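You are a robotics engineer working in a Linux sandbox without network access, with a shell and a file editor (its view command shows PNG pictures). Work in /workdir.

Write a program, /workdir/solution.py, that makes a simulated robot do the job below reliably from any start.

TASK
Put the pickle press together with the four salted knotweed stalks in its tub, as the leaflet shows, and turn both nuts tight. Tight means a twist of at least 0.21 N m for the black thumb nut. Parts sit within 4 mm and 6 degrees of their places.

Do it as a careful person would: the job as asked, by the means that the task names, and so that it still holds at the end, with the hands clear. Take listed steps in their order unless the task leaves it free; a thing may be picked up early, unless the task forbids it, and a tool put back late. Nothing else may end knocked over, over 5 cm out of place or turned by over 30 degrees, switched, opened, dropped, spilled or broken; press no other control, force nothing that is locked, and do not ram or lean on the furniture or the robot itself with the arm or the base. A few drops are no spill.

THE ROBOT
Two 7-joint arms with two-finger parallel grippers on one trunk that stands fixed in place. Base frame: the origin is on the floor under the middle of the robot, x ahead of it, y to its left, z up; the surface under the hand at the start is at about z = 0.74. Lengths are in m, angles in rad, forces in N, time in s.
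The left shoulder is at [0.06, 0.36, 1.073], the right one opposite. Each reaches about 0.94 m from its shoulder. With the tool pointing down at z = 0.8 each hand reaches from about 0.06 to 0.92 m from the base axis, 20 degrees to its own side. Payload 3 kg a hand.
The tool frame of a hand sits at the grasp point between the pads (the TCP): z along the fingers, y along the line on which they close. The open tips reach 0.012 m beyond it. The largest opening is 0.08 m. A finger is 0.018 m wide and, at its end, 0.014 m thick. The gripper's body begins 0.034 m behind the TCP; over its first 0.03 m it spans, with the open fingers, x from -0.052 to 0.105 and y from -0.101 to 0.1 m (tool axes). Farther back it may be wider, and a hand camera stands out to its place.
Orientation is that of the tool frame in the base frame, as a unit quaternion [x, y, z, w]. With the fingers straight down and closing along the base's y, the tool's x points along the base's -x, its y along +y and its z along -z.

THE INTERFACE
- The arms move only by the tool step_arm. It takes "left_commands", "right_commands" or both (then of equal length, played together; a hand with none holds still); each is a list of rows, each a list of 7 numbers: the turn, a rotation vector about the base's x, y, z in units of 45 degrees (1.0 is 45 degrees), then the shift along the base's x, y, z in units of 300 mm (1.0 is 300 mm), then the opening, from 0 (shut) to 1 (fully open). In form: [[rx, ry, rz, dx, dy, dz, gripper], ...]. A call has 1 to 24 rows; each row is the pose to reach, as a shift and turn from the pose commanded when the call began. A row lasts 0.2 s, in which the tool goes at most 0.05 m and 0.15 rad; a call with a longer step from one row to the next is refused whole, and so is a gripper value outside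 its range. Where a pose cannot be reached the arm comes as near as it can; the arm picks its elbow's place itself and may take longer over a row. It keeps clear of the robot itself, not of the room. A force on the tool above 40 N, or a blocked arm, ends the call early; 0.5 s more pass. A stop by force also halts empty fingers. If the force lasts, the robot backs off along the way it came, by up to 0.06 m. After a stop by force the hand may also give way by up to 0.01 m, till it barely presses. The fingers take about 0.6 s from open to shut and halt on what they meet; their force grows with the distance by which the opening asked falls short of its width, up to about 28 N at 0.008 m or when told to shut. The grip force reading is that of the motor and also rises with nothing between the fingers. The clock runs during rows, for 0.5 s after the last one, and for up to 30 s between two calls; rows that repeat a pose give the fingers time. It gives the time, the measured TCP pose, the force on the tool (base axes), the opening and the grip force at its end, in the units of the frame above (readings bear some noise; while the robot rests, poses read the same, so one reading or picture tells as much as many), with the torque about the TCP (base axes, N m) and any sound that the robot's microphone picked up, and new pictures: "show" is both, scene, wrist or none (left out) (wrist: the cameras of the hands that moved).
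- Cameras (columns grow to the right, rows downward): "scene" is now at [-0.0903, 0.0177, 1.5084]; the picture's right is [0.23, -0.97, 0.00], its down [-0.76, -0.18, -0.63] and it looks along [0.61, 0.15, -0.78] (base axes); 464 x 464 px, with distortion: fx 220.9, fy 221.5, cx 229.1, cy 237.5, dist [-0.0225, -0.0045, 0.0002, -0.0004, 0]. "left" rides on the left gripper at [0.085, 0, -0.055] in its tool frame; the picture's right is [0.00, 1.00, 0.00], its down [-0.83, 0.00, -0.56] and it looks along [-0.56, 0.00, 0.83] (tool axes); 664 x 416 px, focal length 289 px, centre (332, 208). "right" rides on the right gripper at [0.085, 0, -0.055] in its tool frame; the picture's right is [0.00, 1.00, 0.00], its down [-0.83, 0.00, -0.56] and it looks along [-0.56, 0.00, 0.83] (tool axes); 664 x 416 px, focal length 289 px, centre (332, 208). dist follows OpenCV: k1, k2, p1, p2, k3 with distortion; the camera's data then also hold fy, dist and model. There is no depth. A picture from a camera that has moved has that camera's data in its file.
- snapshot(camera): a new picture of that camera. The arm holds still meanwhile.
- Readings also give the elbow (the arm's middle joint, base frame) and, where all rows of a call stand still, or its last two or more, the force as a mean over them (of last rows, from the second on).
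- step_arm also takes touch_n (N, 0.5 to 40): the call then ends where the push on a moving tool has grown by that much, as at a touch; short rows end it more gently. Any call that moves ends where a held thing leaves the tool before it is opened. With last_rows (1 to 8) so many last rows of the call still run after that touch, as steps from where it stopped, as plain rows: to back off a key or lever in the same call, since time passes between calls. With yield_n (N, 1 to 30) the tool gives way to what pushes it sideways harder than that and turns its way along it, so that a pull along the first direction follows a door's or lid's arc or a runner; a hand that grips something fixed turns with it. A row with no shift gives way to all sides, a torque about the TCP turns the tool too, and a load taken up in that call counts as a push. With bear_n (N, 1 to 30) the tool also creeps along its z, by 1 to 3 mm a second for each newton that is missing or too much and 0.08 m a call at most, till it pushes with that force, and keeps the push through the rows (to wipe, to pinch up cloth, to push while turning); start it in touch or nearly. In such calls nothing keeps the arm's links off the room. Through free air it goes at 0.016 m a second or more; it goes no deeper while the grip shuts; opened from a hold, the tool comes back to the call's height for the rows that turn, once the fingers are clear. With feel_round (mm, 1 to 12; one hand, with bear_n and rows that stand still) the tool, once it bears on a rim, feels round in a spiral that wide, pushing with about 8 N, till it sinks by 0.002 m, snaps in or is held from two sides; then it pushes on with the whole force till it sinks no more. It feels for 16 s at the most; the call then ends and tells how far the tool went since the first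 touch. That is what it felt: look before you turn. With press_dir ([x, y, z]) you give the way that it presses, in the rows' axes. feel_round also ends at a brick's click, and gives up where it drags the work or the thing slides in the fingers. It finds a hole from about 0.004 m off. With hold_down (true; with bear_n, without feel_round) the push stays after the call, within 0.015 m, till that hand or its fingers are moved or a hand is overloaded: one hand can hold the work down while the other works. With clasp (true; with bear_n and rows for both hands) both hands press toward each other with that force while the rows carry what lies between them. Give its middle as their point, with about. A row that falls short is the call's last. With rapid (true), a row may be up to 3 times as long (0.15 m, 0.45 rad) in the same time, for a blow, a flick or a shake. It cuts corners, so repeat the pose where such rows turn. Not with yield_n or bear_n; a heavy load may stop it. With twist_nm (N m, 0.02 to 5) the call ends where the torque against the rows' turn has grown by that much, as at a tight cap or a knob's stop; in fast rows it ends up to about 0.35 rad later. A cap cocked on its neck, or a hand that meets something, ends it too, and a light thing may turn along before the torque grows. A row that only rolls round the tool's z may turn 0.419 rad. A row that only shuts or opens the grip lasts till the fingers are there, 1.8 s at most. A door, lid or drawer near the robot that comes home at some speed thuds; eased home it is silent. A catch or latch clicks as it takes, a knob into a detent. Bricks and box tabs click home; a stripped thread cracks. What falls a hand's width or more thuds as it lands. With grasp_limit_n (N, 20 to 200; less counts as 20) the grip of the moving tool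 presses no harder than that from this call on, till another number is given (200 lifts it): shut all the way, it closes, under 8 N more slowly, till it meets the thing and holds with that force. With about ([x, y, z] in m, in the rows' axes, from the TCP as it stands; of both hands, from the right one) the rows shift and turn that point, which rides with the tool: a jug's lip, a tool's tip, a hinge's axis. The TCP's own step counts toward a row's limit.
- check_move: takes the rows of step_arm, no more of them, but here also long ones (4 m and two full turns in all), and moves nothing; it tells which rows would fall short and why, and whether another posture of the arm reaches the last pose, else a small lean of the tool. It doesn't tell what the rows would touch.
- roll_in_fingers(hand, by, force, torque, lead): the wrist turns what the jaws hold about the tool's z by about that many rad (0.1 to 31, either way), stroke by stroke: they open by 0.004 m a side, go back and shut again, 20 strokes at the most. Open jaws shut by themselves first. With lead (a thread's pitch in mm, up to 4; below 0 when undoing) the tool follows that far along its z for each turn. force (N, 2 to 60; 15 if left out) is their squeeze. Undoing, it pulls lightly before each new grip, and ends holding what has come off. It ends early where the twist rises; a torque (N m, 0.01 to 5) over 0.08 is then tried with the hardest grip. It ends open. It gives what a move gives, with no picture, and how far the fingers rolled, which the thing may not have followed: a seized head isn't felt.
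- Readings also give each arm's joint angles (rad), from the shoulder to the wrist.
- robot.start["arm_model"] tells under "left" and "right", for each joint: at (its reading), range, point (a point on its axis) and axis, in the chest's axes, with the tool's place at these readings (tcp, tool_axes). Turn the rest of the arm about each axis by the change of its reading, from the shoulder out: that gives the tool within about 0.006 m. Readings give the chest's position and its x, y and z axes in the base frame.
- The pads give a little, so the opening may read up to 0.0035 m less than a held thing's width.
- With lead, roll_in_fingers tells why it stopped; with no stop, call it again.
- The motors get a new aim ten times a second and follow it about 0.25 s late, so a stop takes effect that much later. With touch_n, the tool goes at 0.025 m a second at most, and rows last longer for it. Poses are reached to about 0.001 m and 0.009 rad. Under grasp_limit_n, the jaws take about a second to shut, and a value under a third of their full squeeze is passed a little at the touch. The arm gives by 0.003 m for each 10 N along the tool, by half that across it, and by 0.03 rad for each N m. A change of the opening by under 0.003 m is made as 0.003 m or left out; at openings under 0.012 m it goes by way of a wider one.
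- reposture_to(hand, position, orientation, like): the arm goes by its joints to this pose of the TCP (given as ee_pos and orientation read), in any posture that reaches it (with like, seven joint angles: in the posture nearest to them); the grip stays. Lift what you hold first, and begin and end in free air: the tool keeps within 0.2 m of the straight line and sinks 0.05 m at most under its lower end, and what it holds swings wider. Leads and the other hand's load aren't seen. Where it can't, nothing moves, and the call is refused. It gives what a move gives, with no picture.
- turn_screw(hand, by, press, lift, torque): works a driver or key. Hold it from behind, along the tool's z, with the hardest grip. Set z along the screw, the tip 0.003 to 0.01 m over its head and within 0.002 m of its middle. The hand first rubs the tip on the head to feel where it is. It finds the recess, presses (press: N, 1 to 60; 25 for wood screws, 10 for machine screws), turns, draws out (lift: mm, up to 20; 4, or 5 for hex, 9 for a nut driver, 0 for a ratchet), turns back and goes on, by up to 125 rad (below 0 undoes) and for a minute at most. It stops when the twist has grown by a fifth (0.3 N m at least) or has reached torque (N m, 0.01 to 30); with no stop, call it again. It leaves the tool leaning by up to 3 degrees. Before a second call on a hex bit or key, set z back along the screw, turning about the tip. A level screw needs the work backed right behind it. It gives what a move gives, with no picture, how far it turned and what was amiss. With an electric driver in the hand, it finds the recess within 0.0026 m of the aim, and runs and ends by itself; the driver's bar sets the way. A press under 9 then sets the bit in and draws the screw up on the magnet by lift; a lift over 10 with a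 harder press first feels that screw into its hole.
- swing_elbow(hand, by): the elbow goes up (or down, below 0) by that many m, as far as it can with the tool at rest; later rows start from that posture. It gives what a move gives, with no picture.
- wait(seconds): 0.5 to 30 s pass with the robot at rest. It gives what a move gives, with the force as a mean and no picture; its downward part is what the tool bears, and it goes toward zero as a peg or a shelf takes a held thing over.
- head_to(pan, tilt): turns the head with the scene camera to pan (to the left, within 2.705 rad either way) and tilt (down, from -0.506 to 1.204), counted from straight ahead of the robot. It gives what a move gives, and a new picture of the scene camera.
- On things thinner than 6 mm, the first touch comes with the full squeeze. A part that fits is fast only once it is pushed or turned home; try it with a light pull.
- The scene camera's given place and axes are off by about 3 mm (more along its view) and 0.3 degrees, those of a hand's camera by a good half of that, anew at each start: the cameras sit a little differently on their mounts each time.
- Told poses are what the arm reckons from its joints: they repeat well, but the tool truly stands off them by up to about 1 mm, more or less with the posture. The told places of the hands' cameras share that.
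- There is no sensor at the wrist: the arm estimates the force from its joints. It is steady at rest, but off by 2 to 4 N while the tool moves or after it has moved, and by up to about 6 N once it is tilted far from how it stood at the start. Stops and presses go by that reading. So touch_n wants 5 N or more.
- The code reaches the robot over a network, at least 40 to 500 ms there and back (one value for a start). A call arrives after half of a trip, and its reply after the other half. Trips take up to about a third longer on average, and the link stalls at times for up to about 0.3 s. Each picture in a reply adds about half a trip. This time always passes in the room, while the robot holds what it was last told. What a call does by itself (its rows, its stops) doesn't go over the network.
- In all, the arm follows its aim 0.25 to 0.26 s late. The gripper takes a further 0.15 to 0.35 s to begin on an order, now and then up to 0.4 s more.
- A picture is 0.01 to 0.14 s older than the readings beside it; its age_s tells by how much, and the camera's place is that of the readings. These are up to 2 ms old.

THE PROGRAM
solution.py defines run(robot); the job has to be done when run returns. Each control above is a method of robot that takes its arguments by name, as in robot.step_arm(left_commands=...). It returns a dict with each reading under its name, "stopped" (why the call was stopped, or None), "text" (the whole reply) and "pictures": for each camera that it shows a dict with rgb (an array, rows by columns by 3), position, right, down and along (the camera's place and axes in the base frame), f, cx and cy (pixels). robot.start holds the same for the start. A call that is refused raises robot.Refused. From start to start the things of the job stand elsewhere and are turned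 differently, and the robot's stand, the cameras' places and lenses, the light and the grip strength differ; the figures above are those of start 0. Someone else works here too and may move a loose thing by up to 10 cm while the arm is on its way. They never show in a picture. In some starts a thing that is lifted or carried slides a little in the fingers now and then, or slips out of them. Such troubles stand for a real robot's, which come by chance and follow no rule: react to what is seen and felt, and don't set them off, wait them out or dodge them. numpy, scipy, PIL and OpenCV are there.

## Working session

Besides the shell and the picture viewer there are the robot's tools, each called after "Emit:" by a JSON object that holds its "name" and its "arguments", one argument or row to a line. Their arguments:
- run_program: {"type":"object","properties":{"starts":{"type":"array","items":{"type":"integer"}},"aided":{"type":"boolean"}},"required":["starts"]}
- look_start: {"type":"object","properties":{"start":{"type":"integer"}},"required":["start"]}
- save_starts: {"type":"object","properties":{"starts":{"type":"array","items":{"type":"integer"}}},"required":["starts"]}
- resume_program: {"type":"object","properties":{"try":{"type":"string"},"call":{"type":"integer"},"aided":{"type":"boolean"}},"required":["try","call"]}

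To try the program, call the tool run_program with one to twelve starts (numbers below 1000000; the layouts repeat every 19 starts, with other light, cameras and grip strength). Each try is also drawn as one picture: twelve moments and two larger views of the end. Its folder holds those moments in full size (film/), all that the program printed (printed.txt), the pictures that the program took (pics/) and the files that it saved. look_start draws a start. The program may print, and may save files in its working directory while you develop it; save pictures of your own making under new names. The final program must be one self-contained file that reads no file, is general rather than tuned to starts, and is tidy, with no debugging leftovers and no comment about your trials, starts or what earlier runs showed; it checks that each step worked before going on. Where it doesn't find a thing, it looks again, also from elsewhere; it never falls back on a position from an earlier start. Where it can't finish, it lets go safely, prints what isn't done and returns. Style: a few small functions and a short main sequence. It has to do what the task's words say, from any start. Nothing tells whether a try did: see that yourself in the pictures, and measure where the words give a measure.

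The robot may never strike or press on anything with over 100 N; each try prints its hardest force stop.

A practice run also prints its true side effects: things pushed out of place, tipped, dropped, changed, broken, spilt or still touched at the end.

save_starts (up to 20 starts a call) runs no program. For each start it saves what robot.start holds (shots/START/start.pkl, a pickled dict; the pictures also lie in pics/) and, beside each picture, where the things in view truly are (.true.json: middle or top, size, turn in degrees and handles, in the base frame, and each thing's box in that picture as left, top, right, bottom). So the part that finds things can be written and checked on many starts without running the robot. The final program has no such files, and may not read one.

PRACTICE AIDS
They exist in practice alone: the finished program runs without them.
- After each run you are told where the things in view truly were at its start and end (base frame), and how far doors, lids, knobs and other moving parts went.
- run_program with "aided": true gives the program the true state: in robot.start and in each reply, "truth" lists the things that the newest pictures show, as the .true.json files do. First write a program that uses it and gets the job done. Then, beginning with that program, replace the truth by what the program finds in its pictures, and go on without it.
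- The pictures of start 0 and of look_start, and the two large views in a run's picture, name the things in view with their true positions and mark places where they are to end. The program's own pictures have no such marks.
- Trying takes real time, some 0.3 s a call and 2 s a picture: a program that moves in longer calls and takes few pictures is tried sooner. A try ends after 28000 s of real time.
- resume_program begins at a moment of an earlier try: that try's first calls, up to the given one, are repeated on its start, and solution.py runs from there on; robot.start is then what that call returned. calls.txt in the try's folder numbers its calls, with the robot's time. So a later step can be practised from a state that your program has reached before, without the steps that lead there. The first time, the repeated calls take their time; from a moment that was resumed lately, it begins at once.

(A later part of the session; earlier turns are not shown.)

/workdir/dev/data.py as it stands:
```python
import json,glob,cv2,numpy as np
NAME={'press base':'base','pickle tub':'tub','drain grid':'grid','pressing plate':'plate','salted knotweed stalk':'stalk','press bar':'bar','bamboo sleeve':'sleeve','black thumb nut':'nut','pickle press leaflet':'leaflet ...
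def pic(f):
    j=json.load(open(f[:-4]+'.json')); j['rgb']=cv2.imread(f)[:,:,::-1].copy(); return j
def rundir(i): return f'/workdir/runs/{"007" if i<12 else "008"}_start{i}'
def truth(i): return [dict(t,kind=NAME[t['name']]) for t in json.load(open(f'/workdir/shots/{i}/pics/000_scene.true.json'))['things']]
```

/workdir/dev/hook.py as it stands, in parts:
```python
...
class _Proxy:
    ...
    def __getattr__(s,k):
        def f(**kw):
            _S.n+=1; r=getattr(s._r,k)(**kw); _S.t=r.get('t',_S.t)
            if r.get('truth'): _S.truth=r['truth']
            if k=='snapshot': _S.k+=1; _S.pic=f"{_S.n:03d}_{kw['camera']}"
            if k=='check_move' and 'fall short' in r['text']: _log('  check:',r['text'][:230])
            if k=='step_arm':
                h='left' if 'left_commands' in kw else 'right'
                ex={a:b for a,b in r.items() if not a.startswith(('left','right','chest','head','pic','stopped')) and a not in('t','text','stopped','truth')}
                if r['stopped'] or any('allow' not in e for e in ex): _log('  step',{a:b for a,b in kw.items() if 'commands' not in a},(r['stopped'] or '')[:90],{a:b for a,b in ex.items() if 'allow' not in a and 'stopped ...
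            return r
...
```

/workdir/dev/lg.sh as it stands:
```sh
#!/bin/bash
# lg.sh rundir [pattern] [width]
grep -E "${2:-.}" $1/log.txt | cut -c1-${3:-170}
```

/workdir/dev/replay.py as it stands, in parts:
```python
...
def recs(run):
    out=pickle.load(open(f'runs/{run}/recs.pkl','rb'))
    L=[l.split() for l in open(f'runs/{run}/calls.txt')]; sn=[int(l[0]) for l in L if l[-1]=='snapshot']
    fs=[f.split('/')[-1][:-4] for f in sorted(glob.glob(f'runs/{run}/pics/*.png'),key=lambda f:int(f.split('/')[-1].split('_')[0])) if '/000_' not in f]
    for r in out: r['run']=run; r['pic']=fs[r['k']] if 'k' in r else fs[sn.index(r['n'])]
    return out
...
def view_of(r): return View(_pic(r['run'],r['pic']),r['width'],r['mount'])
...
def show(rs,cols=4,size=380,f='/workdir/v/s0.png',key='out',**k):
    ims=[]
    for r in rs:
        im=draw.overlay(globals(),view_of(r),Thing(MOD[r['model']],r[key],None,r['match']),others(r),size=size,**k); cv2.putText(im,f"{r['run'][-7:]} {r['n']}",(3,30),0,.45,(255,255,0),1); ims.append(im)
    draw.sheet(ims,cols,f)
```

Emit:
{"name": "run_program", "arguments": {
  "starts": [19,32,33,28],
  "aided": true
}}

```text
start 19: the program ran to its end; ended at 684 s after 535 calls; force stops 0; side effects: none; picture: runs/019_start19/film.png
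truly, at the start (base frame, m): press base middle [0.461, -0.003, 0.798], turned -5.0 degrees; pickle tub middle [0.489, 0.353, 0.771], turned -88.0 degrees; drain grid middle [0.359, 0.35, 0.758], turned -88.0 degrees; pressing plate middle [0.346, 0.18, 0.767], turned 163.0 degrees; salted knotweed stalk middle [0.442, 0.202, 0.757], turned -88.0 degrees; salted knotweed stalk middle [0.47, 0.203, 0.757], turned -88.0 degrees; salted knotweed stalk middle [0.537, 0.135, 0.757], turned -147.0 degrees; salted knotweed stalk middle [0.6, 0.258, 0.748], turned 93.0 degrees; press bar middle [0.465, -0.259, 0.757], turned -5.0 degrees; bamboo sleeve middle [0.511, -0.113, 0.75], turned 10.0 degrees; bamboo sleeve middle [0.456, -0.171, 0.78], turned -70.0 degrees; black thumb nut middle [0.405, -0.18, 0.757], turned 90.0 degrees; black thumb nut middle [0.291, -0.042, 0.748], turned -18.0 degrees; fittings board middle [0.435, -0.21, 0.753], turned -90.0 degrees; pickle press leaflet middle [0.721, -0.014, 0.873], turned -86.0 degrees; pickling board middle [0.427, 0.277, 0.749], turned -88.0 degrees
truly, at the end (base frame, m): press base middle [0.463, -0.001, 0.798], turned -6.0 degrees; pickle tub middle [0.464, 0.0, 0.782], turned -6.0 degrees; drain grid middle [0.463, 0.0, 0.773], turned 174.0 degrees; pressing plate middle [0.462, 0.0, 0.803], turned 174.0 degrees; salted knotweed stalk middle [0.449, 0.001, 0.776], turned -96.0 degrees; salted knotweed stalk middle [0.476, 0.0, 0.776], turned -96.0 degrees; salted knotweed stalk middle [0.502, -0.003, 0.776], turned -96.0 degrees; press bar middle [0.463, 0.0, 0.829], turned -6.0 degrees; bamboo sleeve middle [0.38, 0.008, 0.791], turned 166.0 degrees; bamboo sleeve middle [0.545, -0.01, 0.791], turned -44.0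 degrees; black thumb nut middle [0.545, -0.009, 0.846], turned 51.0 degrees; black thumb nut middle [0.38, 0.008, 0.846], turned -70.0 degrees; fittings board middle [0.435, -0.21, 0.753], turned -90.0 degrees; pickling board middle [0.427, 0.277, 0.749], turned -88.0 degrees
Taking stock again: the plate slipped out of the fingers.
The press is put together and both nuts are tight.

start 32: the program ran to its end; ended at 1012 s after 827 calls; force stops 16, the hardest at 48 N; side effects: none; picture: runs/019_start32/film.png
truly, at the start (base frame, m): press base middle [0.391, -0.057, 0.798], turned -95.0 degrees; pickle tub middle [0.607, 0.34, 0.762], turned 118.0 degrees; drain grid middle [0.303, 0.345, 0.758], turned -66.0 degrees; pressing plate middle [0.298, 0.181, 0.767], turned -167.0 degrees; salted knotweed stalk middle [0.398, 0.16, 0.757], turned -90.0 degrees; salted knotweed stalk middle [0.426, 0.16, 0.757], turned -90.0 degrees; salted knotweed stalk middle [0.454, 0.16, 0.757], turned -90.0 degrees; salted knotweed stalk middle [0.552, 0.181, 0.748], turned -109.0 degrees; press bar middle [0.385, -0.295, 0.757], turned 0.0 degrees; bamboo sleeve middle [0.497, -0.112, 0.771], turned -61.0 degrees; bamboo sleeve middle [0.42, -0.23, 0.78], turned -90.0 degrees; black thumb nut middle [0.354, -0.211, 0.757], turned 135.0 degrees; black thumb nut middle [0.265, -0.135, 0.748], turned -173.0 degrees; pickle press leaflet middle [0.718, -0.075, 0.873], turned -97.0 degrees; fittings board middle [0.385, -0.26, 0.753], turned -90.0 degrees; pickling board middle [0.385, 0.235, 0.749], turned -90.0 degrees
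truly, at the end (base frame, m): press base middle [0.436, -0.093, 0.798], turned -104.0 degrees; pickle tub middle [0.437, -0.093, 0.782], turned 75.0 degrees; drain grid middle [0.438, -0.094, 0.773], turned -105.0 degrees; pressing plate middle [0.437, -0.094, 0.803], turned -105.0 degrees; salted knotweed stalk middle [0.449, -0.056, 0.776], turned 165.0 degrees; salted knotweed stalk middle [0.427, -0.132, 0.776], turned 165.0 degrees; press bar middle [0.436, -0.093, 0.829], turned 76.0 degrees; bamboo sleeve middle [0.416, -0.173, 0.791], turned -84.0 degrees; bamboo sleeve middle [0.457, -0.013, 0.791], turned -106.0 degrees; black thumb nut middle [0.416, -0.173, 0.846], turned 10.0 degrees; black thumb nut middle [0.457, -0.012, 0.846], turned 125.0 degrees; fittings board middle [0.378, -0.28, 0.753], turned -94.0 degrees
Taking stock again: the bar does not go into its place.
Taking stock again: the fingers missed a nut.
The press is put together and both nuts are tight.

start 33: the program ran to its end; ended at 844 s after 565 calls; force stops 0; side effects: none; picture: runs/019_start33/film.png
truly, at the start (base frame, m): press base middle [0.546, -0.102, 0.798], turned -98.0 degrees; pickle tub middle [0.783, 0.281, 0.762], turned 132.0 degrees; drain grid middle [0.51, 0.328, 0.758], turned 113.0 degrees; pressing plate middle [0.452, 0.12, 0.767], turned -33.0 degrees; salted knotweed stalk middle [0.548, 0.11, 0.757], turned -90.0 degrees; salted knotweed stalk middle [0.576, 0.11, 0.757], turned -90.0 degrees; salted knotweed stalk middle [0.717, 0.102, 0.749], turned -125.0 degrees; salted knotweed stalk middle [0.673, -0.018, 0.748], turned -46.0 degrees; press bar middle [0.539, -0.357, 0.757], turned 7.0 degrees; bamboo sleeve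 middle [0.693, -0.278, 0.75], turned -83.0 degrees; bamboo sleeve middle [0.566, -0.288, 0.78], turned -83.0 degrees; black thumb nut middle [0.502, -0.296, 0.757], turned 97.0 degrees; black thumb nut middle [0.409, -0.035, 0.748], turned 10.0 degrees; pickling board middle [0.535, 0.185, 0.749], turned -90.0 degrees; fittings board middle [0.535, -0.322, 0.753], turned -83.0 degrees; pickle press leaflet middle [0.826, -0.108, 0.873], turned -89.0 degrees
truly, at the end (base frame, m): press base middle [0.545, -0.1, 0.798], turned -99.0 degrees; pickle tub middle [0.545, -0.1, 0.782], turned 81.0 degrees; drain grid middle [0.547, -0.101, 0.773], turned -99.0 degrees; pressing plate middle [0.546, -0.1, 0.803], turned -99.0 degrees; salted knotweed stalk middle [0.553, -0.063, 0.776], turned -9.0 degrees; salted knotweed stalk middle [0.54, -0.14, 0.776], turned -9.0 degrees; press bar middle [0.545, -0.1, 0.829], turned 80.0 degrees; bamboo sleeve middle [0.558, -0.018, 0.791], turned -123.0 degrees; bamboo sleeve middle [0.531, -0.182, 0.791], turned -63.0 degrees; black thumb nut middle [0.531, -0.181, 0.846], turned 17.0 degrees; black thumb nut middle [0.558, -0.018, 0.846], turned 17.0 degrees; fittings board middle [0.535, -0.322, 0.753], turned -83.0 degrees
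The press is put together and both nuts are tight.

start 28: the program ran to its end; ended at 668 s after 551 calls; force stops 0; side effects: none; picture: runs/019_start28/film.png
truly, at the start (base frame, m): press base middle [0.46, -0.005, 0.798], turned -90.0 degrees; pickle tub middle [0.499, 0.36, 0.771], turned -90.0 degrees; drain grid middle [0.347, 0.352, 0.758], turned -31.0 degrees; pressing plate middle [0.369, 0.21, 0.767], turned -90.0 degrees; salted knotweed stalk middle [0.612, 0.365, 0.748], turned 66.0 degrees; salted knotweed stalk middle [0.476, 0.21, 0.757], turned -90.0 degrees; salted knotweed stalk middle [0.63, 0.293, 0.749], turned -50.0 degrees; salted knotweed stalk middle [0.584, 0.055, 0.748], turned -29.0 degrees; press bar middle [0.427, -0.237, 0.757], turned -2.0 degrees; bamboo sleeve middle [0.595, -0.117, 0.771], turned 98.0 degrees; bamboo sleeve middle [0.463, -0.191, 0.78], turned -54.0 degrees; black thumb nut middle [0.399, -0.171, 0.757], turned 88.0 degrees; black thumb nut middle [0.341, 0.039, 0.748], turned -166.0 degrees; pickle press leaflet middle [0.742, -0.029, 0.873], turned -89.0 degrees; pickling board middle [0.435, 0.285, 0.749], turned -90.0 degrees; fittings board middle [0.428, -0.202, 0.753], turned -92.0 degrees
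truly, at the end (base frame, m): press base middle [0.461, -0.007, 0.798], turned -91.0 degrees; pickle tub middle [0.462, -0.008, 0.782], turned -91.0 degrees; drain grid middle [0.462, -0.007, 0.773], turned -90.0 degrees; pressing plate middle [0.462, -0.007, 0.803], turned -90.0 degrees; salted knotweed stalk middle [0.461, -0.045, 0.776], turned 180.0 degrees; press bar middle [0.461, -0.007, 0.829], turned 89.0 degrees; bamboo sleeve middle [0.462, 0.076, 0.791], turned 125.0 degrees; bamboo sleeve middle [0.46, -0.09, 0.791], turned -86.0 degrees; black thumb nut middle [0.46, -0.09, 0.846], turned 23.0 degrees; black thumb nut middle [0.463, 0.076, 0.846], turned -156.0 degrees; fittings board middle [0.428, -0.202, 0.753], turned -92.0 degrees; pickling board middle [0.435, 0.285, 0.749], turned -90.0 degrees
The press is put together and both nuts are tight.
```

```bash
cd /workdir && for s in 19 32 33 28; do echo == $s; dev/lg.sh runs/019_start$s 'lead_in|wayin|TROUBLE|check|draw_up|SET|insert False' 190; done
```

```text
== 19
[35 44s]  lead_in True d[1.4 0.9 0.8] r[-0. -0.  0.]
[59 70s]  lead_in True d[-0.9 -0.4  0.7] r[-0.  -0.  -0.1]
[156 177s] TROUBLE the plate slipped out of the fingers
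[191 221s]  lead_in True d[1.5 0.8 0.9] r[ 0.1  0.  -0.2]
[217 247s]  wayin True calls 5 from d[-0.1 -0.1 95.4] r[-0.2  0.2  0.1] to d[ 0.7  0.8 90. ] r[ 0.3  0.2 -0. ]
[221 252s]  wayin True calls 2 from d[ 0.1 -0.6 73.2] r[ 0.2  0.1 -0. ] to d[ 0.4 -0.7 69.9] r[-0.3 -0.  -0. ]
[236 277s] SET DOWN [ 0.653 -0.321  0.771]
[286 341s]  wayin True calls 2 from d[-0.2  0.4 13.3] r[ 0.  -0.4 -0. ] to d[-0.4  0.4  9.6] r[-0.   0.3 -0. ]
[400 498s]  draw_up False idle 0.03 turned 84 0.06 0.02' -0.03' 0.17' -0.03' -0.03' -0.09' -0.12' -0.01' -0.14' 0.02' 0.02' 0.04' 0.08' w 0.0281 Fz 1.1
[417 518s]  draw_up True idle 0.03 turned 23 0.19 0.31 0.17 0.16 0.21' 0.48 0.53 0.41 0.49 0.61 w 0.0284 Fz 0.5
[488 627s]  draw_up False idle 0.09 turned 77 0.02 -0.02 -0.09' -0.12' -0.10' 0.03' 0.05' -0.06' -0.21' -0.10' -0.17' -0.25' -0.03' 0.03' w 0.0281 Fz 2.1
[507 648s]  draw_up True idle 0.09 turned 33 -0.09 0.02 -0.09 0.14' 0.36' 0.33 0.33 0.52 0.44 0.47 0.33 0.42 0.75 w 0.0286 Fz -0.7
[530 674s]  draw_up True idle -0.04 turned 5 0.67 0.82 0.49 w 0.0286 Fz -0.4
== 32
[35 43s]  lead_in False d[ 4.5 -3.6  6.3] r[1.7 1.2 0. ]
[36 44s]  insert False d[ 3.6 -2.3 20.1] r[2.1 1.6 0.2]
[48 54s]  lead_in True d[ 0.9 -1.8  1.4] r[-0.2 -0.3  0.3]
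[73 85s]  lead_in True d[ 0.9 -1.6  0.5] r[ 0.  -0.1  0.1]
[187 219s]  lead_in True d[-1.5  0.9  0.8] r[-0.  -0.1 -0.2]
[265 307s]  wayin True calls 17 from d[ 1.3 -0.  34.6] r[-0.3  0.2  0.3] to d[ 2.1  1.4 32.1] r[ 0.1 -0.5  0.4]
[293 335s]  wayin False calls 27 from d[ 0.7  0.1 32.1] r[-0.  -0.3  0.4] to d[-0.9 -0.6 30.2] r[-0.1 -0.   0.1]
[294 336s]  insert False d[ 1.2  0.1 45.3] r[-0.1 -0.  -0.1]
[338 403s] TROUBLE the bar does not go into its place
[338 403s] SET DOWN [ 0.386 -0.464  0.74 ]
[381 458s]  wayin True calls 2 from d[ 0.4 -0.3 34.5] r[ 0.3 -0.3  0.2] to d[ 0.4 -1.6 30.4] r[-0.2  0.2  0.4]
[501 606s]  draw_up False idle 0.19 turned 216 -0.01' -0.01' 0.01' -0.00' -0.02' -0.06' 0.04' -0.07' -0.17' -0.01' 0.03' -0.08' 0.02' -0.08' w 0.0279 Fz -0.6
[530 642s]  draw_up False idle 0.19 turned 102 -0.05' -0.07' -0.07' 0.04' -0.01' 0.04' 0.01' 0.08' -0.08' -0.13' -0.01' 0.04' 0.10' 0.05' w 0.0282 Fz 2.0
[562 686s]  draw_up False idle 0.19 turned 90 -0.09' 0.03' -0.09' -0.07' 0.06' 0.01' -0.16' -0.12' 0.03' 0.06' -0.01' 0.16' 0.10' 0.16' w 0.0279 Fz 1.8
[579 705s]  draw_up True idle 0.19 turned 21 0.25 0.30 0.39 0.37 0.40 0.42 0.44 0.44 0.45 0.55 0.55 w 0.0282 Fz 0.3
[653 816s]  draw_up False idle 0.19 turned 81 -0.25' -0.07' -0.03' -0.12' -0.06' -0.01' 0.10' -0.06' -0.01' -0.04' -0.03' -0.15' -0.09' -0.03' w 0.0279 Fz 0.4
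[722 878s]  draw_up False idle 0.19 turned 245 -0.15' -0.18' -0.08' -0.03' -0.12' 0.04' 0.02' 0.13' 0.02' -0.14' 0.01' 0.07' -0.01' -0.08' w 0.0 Fz 1.7
[726 889s] TROUBLE the fingers missed a nut
[765 944s]  draw_up True idle 0.11 turned 7 0.46 0.50 0.43 0.67 w 0.0279 Fz 0.0
[799 978s]  draw_up True idle 0.22 turned 48 -0.17 -0.24 -0.21 -0.17' -0.14' 0.15' 0.16' 0.34' 0.27 0.32 0.37 0.54 0.48 0.50 w 0.0282 Fz 0.4
[822 1002s]  draw_up True idle 0.13 turned 7 0.52 0.53 0.39 0.66 w 0.0282 Fz 1.8
== 33
[33 49s]  lead_in True d[-0.   1.3  0.6] r[-0.3  0.4 -0.4]
[59 88s]  lead_in True d[-0.3  1.1  0.1] r[-0.1 -0.4 -0.2]
[170 239s]  lead_in True d[ 1.3 -1.6  0.7] r[ 0. -0.  0.]
[206 292s] SET DOWN [ 0.535 -0.459  0.75 ]
[224 316s] SET DOWN [0.495 0.101 0.78 ]
[290 416s]  wayin True calls 6 from d[ 0.   0.4 23.4] r[ 0.1 -0.   0.2] to d[-1.3  0.1 20.1] r[-0.5 -0.2 -0.3]
[402 600s]  draw_up False idle 0.06 turned 78 0.08 0.09 0.00' 0.07' 0.04' -0.15' -0.17' -0.18' -0.05' 0.00' -0.02' -0.06' 0.08' 0.11' w 0.0281 Fz 3.6
[422 626s]  draw_up True idle 0.06 turned 28 0.11 0.14 0.26 0.14 0.26 0.25 0.23 0.36 0.36 0.37 0.45 0.45 0.51 0.67 w 0.0285 Fz 1.0
[478 707s]  draw_up False idle 0.02 turned 118 -0.00' 0.21' 0.12 0.02 -0.07' 0.02' 0.03' 0.02' -0.10' 0.18' 0.10' -0.10' 0.01' 0.02' w 0.0281 Fz 1.7
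[519 781s]  draw_up False idle 0.02 turned 84 0.03 -0.02' 0.09' -0.00' 0.12' 0.12' -0.00' -0.00' 0.01' -0.02' 0.05' -0.02' -0.07' -0.03' w 0.0281 Fz 1.3
[536 804s]  draw_up True idle 0.02 turned 30 0.15 0.14 0.21 0.14 0.11 0.09' 0.26' 0.44 0.42 0.57 0.54 w 0.0285 Fz 3.7
[559 832s]  draw_up True idle 0.02 turned 5 0.60 0.59 0.44 w 0.0281 Fz 0.9
== 28
[35 43s]  lead_in True d[ 1.3 -1.4  1.6] r[ 0.3 -0.3 -0.2]
[60 72s]  lead_in True d[ 1.1 -1.5  0.7] r[-0.  -0.1 -0.2]
[174 195s]  lead_in True d[ 2.1 -1.4  0.8] r[ 0.1 -0.1  0.2]
[244 275s]  wayin True calls 6 from d[ 0.2  0.2 13.5] r[0.1 0.2 0. ] to d[-0.5  0.4 11.3] r[-0.2 -0.  -0.3]
[343 412s]  draw_up False idle 0.12 turned 30 0.02 -0.07 -0.02 -0.07' 0.01' 0.11' 0.09' w 0.0283 Fz 3.0
[364 436s]  draw_up False idle 0.12 turned 78 -0.11 0.00 -0.01' 0.00' 0.09' 0.03' 0.02' -0.01' -0.04' 0.03' 0.00' -0.04' 0.03' 0.09' w 0.0283 Fz 0.4
[387 459s]  draw_up True idle 0.12 turned 42 0.10' 0.31' 0.36 0.30 0.49 0.47 0.45 0.48 0.53 0.43 0.50 0.52 0.45 0.56 w 0.0297 Fz 5.1
[456 543s]  draw_up False idle 0.04 turned 170 0.11 0.08' -0.05' 0.07' 0.07' 0.02' 0.08' 0.08' -0.05' -0.03' 0.05' 0.14' 0.03' 0.12' w 0.0281 Fz 3.1
[497 604s]  draw_up False idle 0.04 turned 84 0.06 0.05' 0.02' 0.00' -0.05' -0.05' 0.02' -0.05' -0.05' -0.05' -0.02' -0.04' 0.03' 0.10' w 0.0281 Fz 0.0
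[520 626s]  draw_up True idle 0.04 turned 32 0.22 0.25 0.35 0.39 0.48 0.43 0.40 0.35 0.53 0.45 0.43 0.55 0.45 0.61 w 0.0285 Fz 2.2
[545 658s]  draw_up True idle 0.06 turned 6 0.61 0.57 0.43 w 0.0292 Fz 5.7
```

```bash
cd /workdir && dev/lg.sh runs/019_start32 '.' 210 | sed 's/the commanded pose is//; s/stopped in row/row/' | awk -F'[][ ]' '($2>20 && $2<50) || ($2>240 && $2<345 && !/touch_n/)'
```

```text
[23 30s]  picked True 0.0028
[26 34s]  refit tub held m0.64/0.80 d[ 0.5 -0.4 -0.1] r[ 0.3 -0.7  0.2] err[-0.1  0.4  0.1] yaw84
[26 34s]  refit press m0.57/0.57 d[-0.4  0.  -0. ] r[-0.  -0.1  0.2] err[ 0.4 -1.1 -0. ] yaw-95
[26 34s]  refit base m0.57 d[-0. -0. -0.] r[-0.  -0.1  0. ] err[ 0.3 -1.1 -0. ] yaw-95
[28 36s]  refit tub held m0.84 d[ 0.  0. -0.] r[ 0. -0.  0.] err[0.7 0.  0.3] yaw84
[28 36s]  refit press m0.62/0.55 d[ 0.4  0.9 -0.2] r[ 0. -0.  0.] err[ 0.8 -0.2 -0.2] yaw-95
[28 36s]  refit base m0.62 d[ 0.   0.2 -0.2] r[ 0.  0. -0.] err[ 0.9 -0.1 -0.2] yaw-95
[33 40s]   step {'touch_n': 8} row 1 (left hand): the force on the tool changed by as much as was asked; the c  T 0.13 F [-1.4, -2.3, -0.9] w 0.0028 q7 -0.689 z 0.8022
[34 42s]   step {'touch_n': 8} row 1 (left hand): the force on the tool changed by as much as was asked; the c  T 0.14 F [-0.7, -1.3, -0.5] w 0.0028 q7 -0.668 z 0.8028
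[35 43s]   step {'touch_n': 8} row 1 (left hand): the force on the tool changed by as much as was asked; the c  T 0.16 F [-0.9, -1.0, -0.4] w 0.0028 q7 -0.665 z 0.8023
[35 43s]  lead_in False d[ 4.5 -3.6  6.3] r[1.7 1.2 0. ]
[36 44s]  insert False d[ 3.6 -2.3 20.1] r[2.1 1.6 0.2]
[39 46s]  refit tub held m0.69/0.72 d[0.  0.7 0.2] r[ 1.  -0.1 -0. ] err[ 0.7  0.3 -0.2] yaw84
[39 46s]  refit press m0.51/0.59 d[ 2.6 -2.1  0. ] r[-0.1 -0.1  0.2] err[ 0.2 -0.1  0. ] yaw-95
[39 46s]  refit base m0.58 d[ 0.3 -0.3 -0. ] r[-0.1 -0.1  0. ] err[ 0.5 -0.3 -0. ] yaw-95
[41 48s]  refit tub held m0.77/0.86 d[0.  0.  0.1] r[-0. -0. -0.] err[ 0.5  0.5 -0.1] yaw84
[41 48s]  refit press m0.61/0.60 d[-0.2  0.1 -0.1] r[ 0. -0. -0.] err[ 0.4 -0.3 -0.1] yaw-95
[41 48s]  refit base m0.59 d[-0.   0.  -0.1] r[ 0. -0.  0.] err[ 0.4 -0.3 -0.1] yaw-95
[48 54s]   step {'touch_n': 8} row 1 (left hand): the force on the tool changed by as much as was asked; the c  T 0.08 F [-0.8, 0.0, 0.7] w 0.0028 q7 -0.653 z 0.7971
[48 54s]  lead_in True d[ 0.9 -1.8  1.4] r[-0.2 -0.3  0.3]
[48 54s]  insert True d[ 1.  -2.2  1.1] r[-0.2 -0.3  0.3]
[242 286s]  refit bar held m0.87 d[0.  0.1 0.2] r[-0.  -0.1  0.2] err[0.4 0.  0.4] yaw84
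[242 286s]  refit press m0.67/0.69 d[ 0.5 -0.4 -0. ] r[ 0.1 -0.1  1.1] err[-0.8 -0.9 -0. ] yaw-95
[242 286s]  refit base m0.78 d[ 0.2 -0.1 -0.1] r[ 0.   0.  -0.1] err[-0.5 -0.9 -0.1] yaw-95
[244 287s]  refit bar held m0.84 d[0.  0.1 0.1] r[ 0. -0.  0.] err[-0.   0.3 -0.1] yaw85
[244 287s]  refit press m0.69/0.83 d[-1.1 -3.8  0. ] r[ 0.  -0.  -0.9] err[-1.6 -4.7  0. ] yaw-95
[244 287s]  refit base m0.00 d[0. 0. 0.] r[0. 0. 0.] err[-1.6 -4.7  0. ] yaw-95
[265 307s]  wayin True calls 17 from d[ 1.3 -0.  34.6] r[-0.3  0.2  0.3] to d[ 2.1  1.4 32.1] r[ 0.1 -0.5  0.4]
[292 334s]   step {}  {'stops so far': '1, the hardest at 40 N'} T 0.08 F [-0.7, -0.8, -1.7] w 0.0316 q7 -0.478 z 0.8699
[293 335s]  wayin False calls 27 from d[ 0.7  0.1 32.1] r[-0.  -0.3  0.4] to d[-0.9 -0.6 30.2] r[-0.1 -0.   0.1]
[294 336s]  insert False d[ 1.2  0.1 45.3] r[-0.1 -0.  -0.1]
[295 337s]   step {}  {'stops so far': '2, the hardest at 40 N'} T 0.01 F [-0.5, 0.1, -1.9] w 0.0316 q7 -0.667 z 0.8956
[296 338s]   step {}  {'stops so far': '2, the hardest at 40 N'} T 0.01 F [-0.3, -0.8, -2.1] w 0.0316 q7 -0.682 z 0.8964
[297 338s]  refit bar held m0.31/0.83 d[-0.6 -4.7  4.7] r[-0.   0.1 -0.5] err[-0.2 -3.1 -0.3] yaw84
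[297 338s]  refit press m0.00/0.00 d[0. 0. 0.] r[0. 0. 0.] err[-1.6 -4.7  0. ] yaw-95
[298 340s]   step {}  {'stops so far': '2, the hardest at 40 N'} T -0.04 F [-1.0, -0.1, -2.4] w 0.0316 q7 -1.079 z 1.0502
[299 342s]   step {}  {'stops so far': '2, the hardest at 40 N'} T 0.04 F [0.2, -0.1, -1.6] w 0.0316 q7 -0.51 z 1.0498
[300 346s]   step {}  {'stops so far': '2, the hardest at 40 N'} T 0.1 F [-1.0, -1.3, 1.3] w 0.08 q7 0.164 z 1.0504
[301 347s]   step {}  {'stops so far': '2, the hardest at 40 N'} T 0.07 F [-1.9, -0.1, 0.2] w 0.08 q7 0.171 z 1.0303
[303 349s]   step {}  {'stops so far': '2, the hardest at 40 N'} T 0.21 F [-1.9, -0.4, -1.4] w 0.08 q7 0.086 z 1.0302
[304 350s]   step {}  {'stops so far': '2, the hardest at 40 N'} T 0.17 F [-2.8, 0.2, 0.6] w 0.08 q7 0.096 z 0.9706
[305 350s] identify True lea0.73 pic0.69 fit0.89 nut0.94 nut0.90 seated 9 | griderr[ 1.4 -3.3 -0.1] yaw-96 stalkerr[ 1.  -4.2  0.1] yaw174 stalkerr[ 2.9 -3.4 -0.1] yaw174 stalkerr[ 0.8 -3.6 -0.2] yaw174
[306 354s]   step {}  {'stops so far': '2, the hardest at 40 N'} T 0.19 F [-0.6, 0.0, -2.1] w 0.0316 q7 -1.063 z 1.0501
[307 356s]   step {}  {'stops so far': '2, the hardest at 40 N'} T 0.12 F [-1.0, 0.2, -2.2] w 0.0316 q7 -0.555 z 0.8911
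[308 356s]  refit bar held m0.86 d[-0. -0.  0.] r[-0.  0. -0.] err[-0.5 -3.   0.4] yaw84
[308 356s]  refit press m0.00/0.00 d[0. 0. 0.] r[0. 0. 0.] err[-0.3 -1.8 -0. ] yaw-95
[309 358s]   step {}  {'stops so far': '2, the hardest at 40 N'} T 0.12 F [-1.0, -0.8, -1.8] w 0.0316 q7 -1.063 z 1.0495
[310 361s]   step {}  {'stops so far': '2, the hardest at 40 N'} T 0.06 F [-0.4, 0.0, -2.2] w 0.0316 q7 -0.513 z 1.0509
[311 363s]   step {}  {'stops so far': '2, the hardest at 40 N'} T 0.01 F [-2.4, 0.1, -1.1] w 0.08 q7 0.072 z 1.0292
[312 365s]   step {}  {'stops so far': '2, the hardest at 40 N'} T 0.19 F [-2.0, 0.6, -1.3] w 0.08 q7 0.182 z 1.0298
[314 367s]   step {}  {'stops so far': '2, the hardest at 40 N'} T 0.01 F [-2.2, 0.6, -0.2] w 0.08 q7 0.068 z 1.0305
[315 368s]   step {}  {'stops so far': '2, the hardest at 40 N'} T 0.19 F [-3.1, 0.0, -0.3] w 0.08 q7 0.094 z 0.9703
[316 368s] identify True lea0.73 pic0.69 fit0.89 nut0.94 nut0.90 seated 9 | griderr[ 1.2 -3.4 -0.1] yaw-96 stalkerr[ 0.8 -4.4  0.1] yaw174 stalkerr[ 2.7 -3.5 -0.1] yaw174 stalkerr[ 0.6 -3.7 -0.2] yaw174
[317 372s]   step {}  {'stops so far': '2, the hardest at 40 N'} T 0.19 F [-1.2, -0.4, -1.6] w 0.0316 q7 -1.065 z 1.05
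[318 374s]   step {}  {'stops so far': '2, the hardest at 40 N'} T 0.07 F [-1.2, 0.3, -1.3] w 0.0316 q7 -0.569 z 0.8922
[319 374s]  refit bar held m0.86 d[-0.  0.  0.] r[-0.  0. -0.] err[-0.5 -2.8  0.2] yaw84
[319 374s]  refit press m0.00/0.00 d[0. 0. 0.] r[0. 0. 0.] err[-0.5 -1.9  0. ] yaw-95
[320 375s]   step {}  {'stops so far': '2, the hardest at 40 N'} T 0.14 F [-0.2, 0.1, -3.5] w 0.0316 q7 -1.086 z 1.05
[321 379s]   step {}  {'stops so far': '2, the hardest at 40 N'} T 0.07 F [-0.8, 0.3, -2.6] w 0.0316 q7 -0.522 z 1.0499
[322 380s]   step {}  {'stops so far': '2, the hardest at 40 N'} T 0.14 F [-3.3, 0.0, -0.4] w 0.08 q7 0.079 z 1.0296
[323 382s]   step {}  {'stops so far': '2, the hardest at 40 N'} T 0.17 F [-1.8, -0.8, -1.1] w 0.08 q7 0.171 z 1.0315
[325 384s]   step {}  {'stops so far': '2, the hardest at 40 N'} T 0.03 F [-2.1, 0.8, -0.7] w 0.08 q7 0.077 z 1.0307
[326 386s]   step {}  {'stops so far': '2, the hardest at 40 N'} T 0.12 F [-2.6, -0.1, -0.1] w 0.08 q7 0.086 z 0.9706
[327 386s] identify True lea0.73 pic0.69 fit0.89 nut0.94 nut0.90 seated 9 | griderr[ 1.2 -3.2 -0.1] yaw-96 stalkerr[ 0.8 -4.1  0.1] yaw174 stalkerr[ 2.7 -3.2 -0.1] yaw174 stalkerr[ 0.6 -3.4 -0.2] yaw174
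[328 389s]   step {}  {'stops so far': '2, the hardest at 40 N'} T 0.12 F [-1.0, -0.2, -2.6] w 0.0316 q7 -1.07 z 1.0495
[329 391s]   step {}  {'stops so far': '2, the hardest at 40 N'} T 0.13 F [-1.6, -0.3, -2.0] w 0.0316 q7 -0.569 z 0.8916
[330 391s]  refit bar held m0.86 d[-0.  -0.1 -0. ] r[-0.1  0.  -0. ] err[-0.2 -3.   0.2] yaw84
[330 391s]  refit press m0.00/0.00 d[0. 0. 0.] r[0. 0. 0.] err[-0.5 -1.6  0. ] yaw-95
[331 392s]   step {}  {'stops so far': '2, the hardest at 40 N'} T 0.15 F [-0.5, -0.1, -2.7] w 0.0316 q7 -1.068 z 1.0499
[332 396s]   step {}  {'stops so far': '2, the hardest at 40 N'} T 0.15 F [-0.7, 0.5, -1.2] w 0.0316 q7 -0.515 z 1.0497
[333 397s]   step {}  {'stops so far': '2, the hardest at 40 N'} T 0.14 F [-2.5, 0.0, -1.3] w 0.08 q7 0.07 z 1.0301
[334 400s]   step {}  {'stops so far': '2, the hardest at 40 N'} T 0.05 F [-1.5, 0.5, -0.3] w 0.08 q7 0.173 z 1.0303
[336 402s]   step {}  {'stops so far': '2, the hardest at 40 N'} T 0.1 F [-3.7, 0.1, -0.9] w 0.08 q7 0.079 z 1.0296
[337 403s]   step {}  {'stops so far': '2, the hardest at 40 N'} T 0.18 F [-2.6, 0.9, 0.1] w 0.08 q7 0.093 z 0.9714
[338 403s] identify True lea0.73 pic0.69 fit0.89 nut0.94 nut0.90 seated 9 | griderr[ 1.5 -3.4 -0.1] yaw-96 stalkerr[ 1.1 -4.3  0.1] yaw174 stalkerr[ 3.  -3.5 -0.1] yaw174 stalkerr[ 0.8 -3.6 -0.2] yaw174
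[338 403s] TROUBLE the bar does not go into its place
[338 403s] SET DOWN [ 0.386 -0.464  0.74 ]
[339 405s]   step {}  {'stops so far': '2, the hardest at 40 N'} T -0.02 F [-0.5, 0.8, -2.3] w 0.0316 q7 -0.604 z 1.05
[340 407s]   step {}  {'stops so far': '2, the hardest at 40 N'} T 0.22 F [-1.5, -0.2, -1.2] w 0.0316 q7 0.295 z 0.7708
[341 407s]  refit bar held m0.84 d[-0.1 -0.  -0. ] r[-0.   0.1 -0. ] err[-3.2  0.3 -0.3] yaw0
[342 408s]   step {}  {'stops so far': '2, the hardest at 40 N'} T 0.2 F [-2.2, 0.4, -1.0] w 0.0316 q7 0.356 z 0.7614
```

View /workdir/runs/019_start32/film.png

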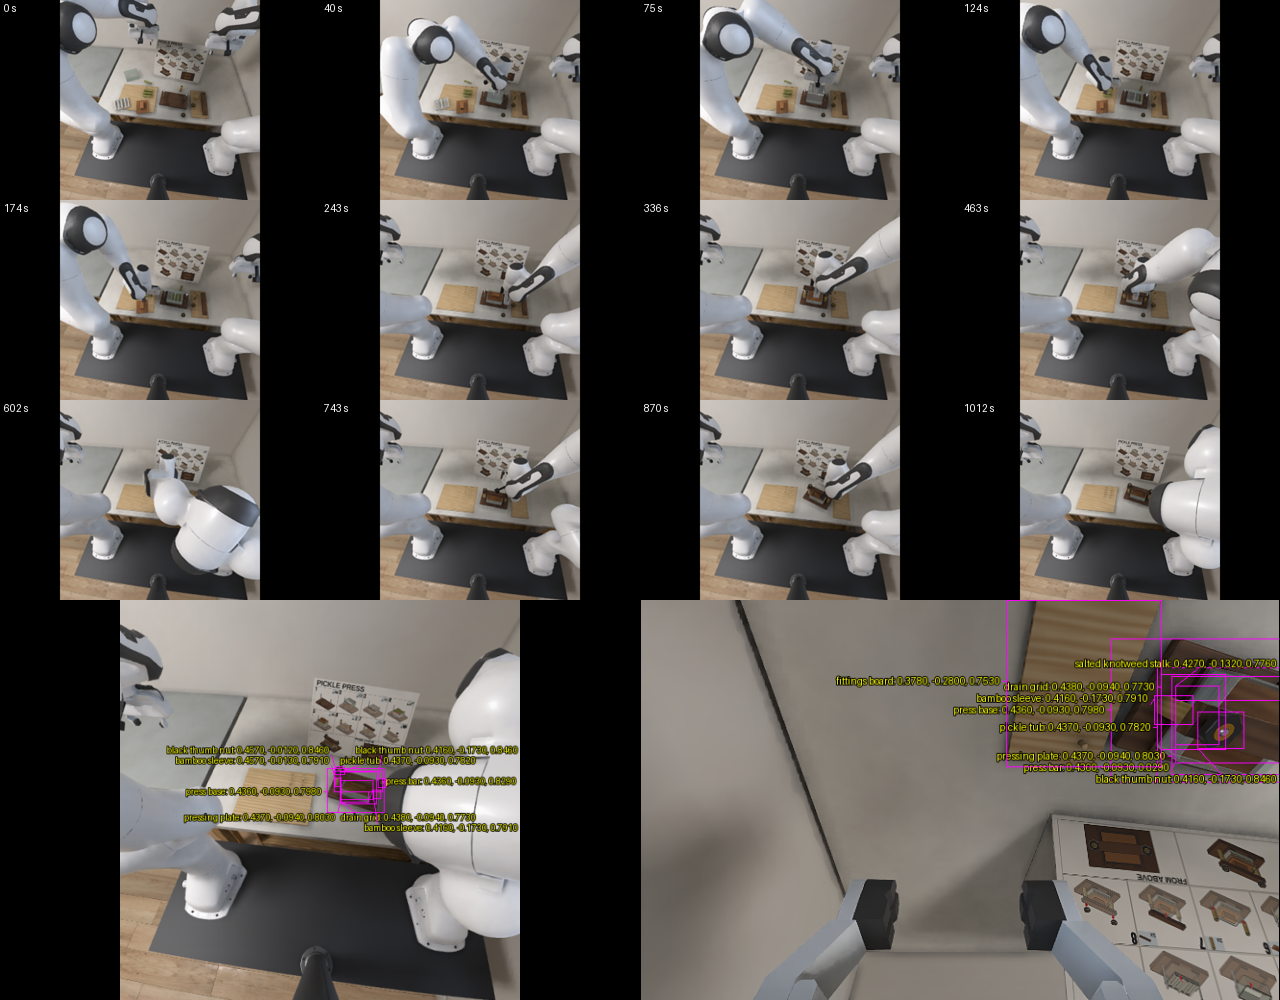

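```bash
cd /workdir && sed -i "s/if 'allow' not in a and 'stopped' not in a}/if 'allow' not in a and 'stop' not in a}/; s/any('allow' not in e for e in ex)/any('allow' not in e and 'stop' not in e for e in ex)/" dev/hook.py && dev/lg.sh runs/019_start32 '.' 400 | grep -v "step {[^}]*}  {'stops" | sed "s/the commanded pose is//; s/stopped in row/row/; s/{'stops so far': //" | awk -F'[][ ]' '($2>425 && $2<770)' | cut -c1-200 | head -60
```

```text
[427 518s]   step {'touch_n': 8} row 1 (right hand): the force on the tool changed by as much as was asked; the  '3, the hardest at 40 N'} T 0.05 F [-0.3, 0.4, -1.1] w 0.0282 q7 0.768 z 0.8743
[428 520s]   step {'touch_n': 8} row 1 (right hand): the force on the tool changed by as much as was asked; the  '3, the hardest at 40 N'} T 0.34 F [-0.9, -0.3, 0.1] w 0.0282 q7 0.716 z 0.8634
[428 520s]  insert True d[ 0.4 -0.3  0.1] r[-0.3  0.1  0. ]
[432 523s]  refit press m0.74/0.73 d[-0.9 -0.5 -0. ] r[ 0.   0.1 -0.1] err[-0.3 -1.2 -0. ] yaw-95
[432 523s]  refit base m0.70 d[ 0.  -0.3 -0.1] r[-0.  -0.  -0.2] err[-0.5 -1.5 -0.1] yaw-95
[432 523s]  refit nut m0.93 d[0.4 0.1 0.3] r[0.  0.2 1.1] err[-0.7 -0.9  0.5] yaw55
[432 523s] TIGHTEN
[435 531s]  refit press m0.69/0.77 d[-1.   0.5  0. ] r[-0.1 -0.  -0.1] err[-1.5 -0.8  0. ] yaw-95
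[435 531s]  refit base m0.87 d[-0.   0.2 -0.1] r[ 0.  -0.   0.2] err[-1.5 -0.8 -0.1] yaw-95
[435 531s]  refit nut m0.86 d[-0.   0.1 -0.5] r[-0.  -0.   1.1] err[-0.1 -0.1 -0.3] yaw174
[435 531s]  nut height 7.07 count 7.55
[461 572s]   step {'twist_nm': 0.3} row 3 (right hand): the torque grew by the amount asked;   '3, the hardest at 40 N'} T 0.18 F [0.5, 1.5, -1.2] w 0.0279 q7 -3.19 z 0.8599
[501 606s]  draw_up False idle 0.19 turned 216 -0.01' -0.01' 0.01' -0.00' -0.02' -0.06' 0.04' -0.07' -0.17' -0.01' 0.03' -0.08' 0.02' -0.08' w 0.0279 Fz -0.6
[509 623s]   step {'twist_nm': 0.3} row 8 (right hand): the torque grew by the amount asked;   '3, the hardest at 40 N'} T 0.14 F [-1.8, -0.1, -1.6] w 0.0282 q7 -1.318 z 0.8585
[530 642s]  draw_up False idle 0.19 turned 102 -0.05' -0.07' -0.07' 0.04' -0.01' 0.04' 0.01' 0.08' -0.08' -0.13' -0.01' 0.04' 0.10' 0.05' w 0.0282 Fz 2.0
[562 686s]  draw_up False idle 0.19 turned 90 -0.09' 0.03' -0.09' -0.07' 0.06' 0.01' -0.16' -0.12' 0.03' 0.06' -0.01' 0.16' 0.10' 0.16' w 0.0279 Fz 1.8
[579 705s]  draw_up True idle 0.19 turned 21 0.25 0.30 0.39 0.37 0.40 0.42 0.44 0.44 0.45 0.55 0.55 w 0.0282 Fz 0.3
[582 708s]  refit press m0.69/0.70 d[-1.4  0.5  0.1] r[ 0.   0.2 -0.4] err[-0.6  0.8  0.1] yaw-96
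[582 708s]  refit base m0.71 d[0.2 0.2 0. ] r[-0.   0.  -0.3] err[-0.6  1.   0. ] yaw-96
[582 708s]  refit nut m0.90 d[-0.   0.   0.3] r[0.  0.1 1.3] err[ 0.9  0.5 -0. ] yaw140
[582 708s]  nut height 0.23 count -0.07
[582 708s] TIGHTEN
[585 710s]  refit press m0.64/0.71 d[ 0.2 -0.4 -0.1] r[0.  0.  0.3] err[-0.4  0.6 -0.1] yaw-96
[585 710s]  refit base m0.60 d[ 0.5 -0.7 -0. ] r[-0.  -0.   0.1] err[ 0.  -0.1 -0. ] yaw-96
[585 710s]  refit nut m0.86 d[ 0.1  0.  -0.9] r[-0.   0.  -0.9] err[-0.7 -0.6 -0.6] yaw55
[585 710s]  nut height 6.66 count 7.55
[635 800s]   step {'bear_n': 20} row 3 (right hand): the force on the tool passed its limit at 40 N (the reading '4, the hardest at 40 N'} T 0.12 F [-2.0, 0.1, 0.7] w 0.0282 q7 0.768 z 0.8552
[636 801s]   step {'bear_n': 20} row 1 (right hand): the force on the tool passed its limit at 47 N (the reading '5, the hardest at 47 N'} T 0.04 F [-2.0, -0.8, 1.8] w 0.0279 q7 0.78 z 0.855
[645 809s]   step {'bear_n': 20} row 1 (right hand): the force on the tool passed its limit at 48 N (the reading '6, the hardest at 48 N'} T 0.29 F [-3.4, -1.1, 2.1] w 0.0279 q7 1.316 z 0.8548
[646 810s]   step {'bear_n': 20} row 1 (right hand): the force on the tool passed its limit at 47 N (the reading '7, the hardest at 48 N'} T 0.13 F [-2.8, -1.2, 0.2] w 0.0282 q7 1.363 z 0.8547
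[647 811s]   step {'bear_n': 20} row 1 (right hand): the force on the tool passed its limit at 44 N (the reading '8, the hardest at 48 N'} T 0.18 F [-2.5, -1.0, 1.3] w 0.0279 q7 1.44 z 0.8545
[648 812s]   step {'bear_n': 20} row 1 (right hand): the force on the tool passed its limit at 44 N (the reading '9, the hardest at 48 N'} T 0.15 F [-1.0, -2.2, 1.1] w 0.0282 q7 1.539 z 0.8541
[653 816s]  draw_up False idle 0.19 turned 81 -0.25' -0.07' -0.03' -0.12' -0.06' -0.01' 0.10' -0.06' -0.01' -0.04' -0.03' -0.15' -0.09' -0.03' w 0.0279 Fz 0.4
[654 817s]   step {} row 1 (right hand): the force on the tool passed its limit at 40 N (the reading '10, the hardest at 48 N'} T 0.12 F [-1.2, 0.0, 0.2] w 0.0459 q7 1.883 z 0.8546
[691 851s]   step {'bear_n': 20} row 1 (right hand): the held thing left the tool;  now the '10, the hardest at 48 N'} T 0.09 F [-1.8, 0.9, -1.0] w 0.0 q7 -0.389 z 0.8516
[692 852s]   step {'bear_n': 20} row 1 (right hand): the force on the tool passed its limit at 40 N (the reading '11, the hardest at 48 N'} T 0.13 F [-1.1, 1.1, 0.3] w 0.0 q7 -0.374 z 0.8496
[693 853s]   step {'bear_n': 20} row 1 (right hand): the force on the tool passed its limit at 40 N (the reading '12, the hardest at 48 N'} T 0.11 F [-1.3, 0.9, -0.3] w 0.0 q7 -0.311 z 0.8494
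[694 854s]   step {'bear_n': 20} row 1 (right hand): the force on the tool passed its limit at 40 N (the reading '13, the hardest at 48 N'} T 0.05 F [-1.5, 0.0, 0.7] w 0.0 q7 -0.274 z 0.8494
[695 855s]   step {'bear_n': 20} row 1 (right hand): the force on the tool passed its limit at 40 N (the reading '14, the hardest at 48 N'} T -0.05 F [-1.3, 0.2, -0.3] w 0.0 q7 -0.216 z 0.8493
[696 856s]   step {'bear_n': 20} row 1 (right hand): the force on the tool passed its limit at 40 N (the reading '15, the hardest at 48 N'} T -0.01 F [-0.9, 0.6, -0.5] w 0.0 q7 -0.199 z 0.8493
[722 878s]  draw_up False idle 0.19 turned 245 -0.15' -0.18' -0.08' -0.03' -0.12' 0.04' 0.02' 0.13' 0.02' -0.14' 0.01' 0.07' -0.01' -0.08' w 0.0 Fz 1.7
[724 882s]   step {} row 7 (right hand): the force on the tool passed its limit at 40 N (the reading '16, the hardest at 48 N'} T 0.0 F [-1.8, 1.1, 0.0] w 0.0462 q7 0.063 z 0.8498
[726 889s] TROUBLE the fingers missed a nut
[741 911s] identify True lea0.79 pic0.82 fit0.89 seated 12 | 
[741 911s] TIGHTEN
[747 925s]  refit press m0.64/0.72 d[-1.   1.   0.1] r[ 0.   0.  -0.2] err[-0.7 -0.2  0.1] yaw-99
[747 925s]  refit base m0.85 d[-0.2  0.2 -0. ] r[-0.   0.   0.2] err[-0.8  0.1 -0. ] yaw-99
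[747 925s]  refit nut m0.88 d[-0.   0.1  0.4] r[0.  0.  1.8] err[-0.4  0.  -0. ] yaw139
[747 925s]  nut height 0.29 count -0.07
[765 944s]  draw_up True idle 0.11 turned 7 0.46 0.50 0.43 0.67 w 0.0279 Fz 0.0
[768 947s]  refit press m0.65/0.69 d[-1.1  0.7  0.1] r[ 0.1  0.  -1.3] err[-1.  -0.3  0.1] yaw-100
[768 947s]  refit base m0.88 d[-0.1  0.2  0. ] r[ 0.   0.1 -0. ] err[-1.1 -0.1  0. ] yaw-100
[768 947s]  refit nut m0.92 d[-0.  -0.   0.5] r[0.  0.  2.3] err[0.3 0.5 0.1] yaw132
[768 947s]  nut height 0.35 count -0.10
[768 947s] TIGHTEN
```

```bash
cd /workdir && cat > /tmp/a.py <<'EOF'
exec(open('dev/replay.py').read())
R=recs('019_start32')
rs=[r for r in R if r['n'] in (242,244,297) and r['model']=='base']
for r in rs: print(r['n'],r['match'],len(r['others']),view_of(r).eye.round(3))
show([r for r in rs][::2],cols=3,size=420)
import cv2
ims=[cv2.imread(f"runs/019_start32/pics/{r['pic']}.png") for r in rs[::2]]
cv2.imwrite('v/s1.png',np.vstack([np.hstack(ims[:2]),np.hstack([ims[2],ims[2]*0])]))
EOF
python3 /tmp/a.py
```

```text
242 0.6696212957423205 6 [ 0.384 -0.148  0.951]
242 0.7805554648327528 15 [ 0.384 -0.148  0.951]
244 0.8347433146735284 6 [ 0.387 -0.148  0.936]
244 0.0 15 [ 0.387 -0.148  0.936]
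297 0.0 6 [ 0.384 -0.152  0.951]
```

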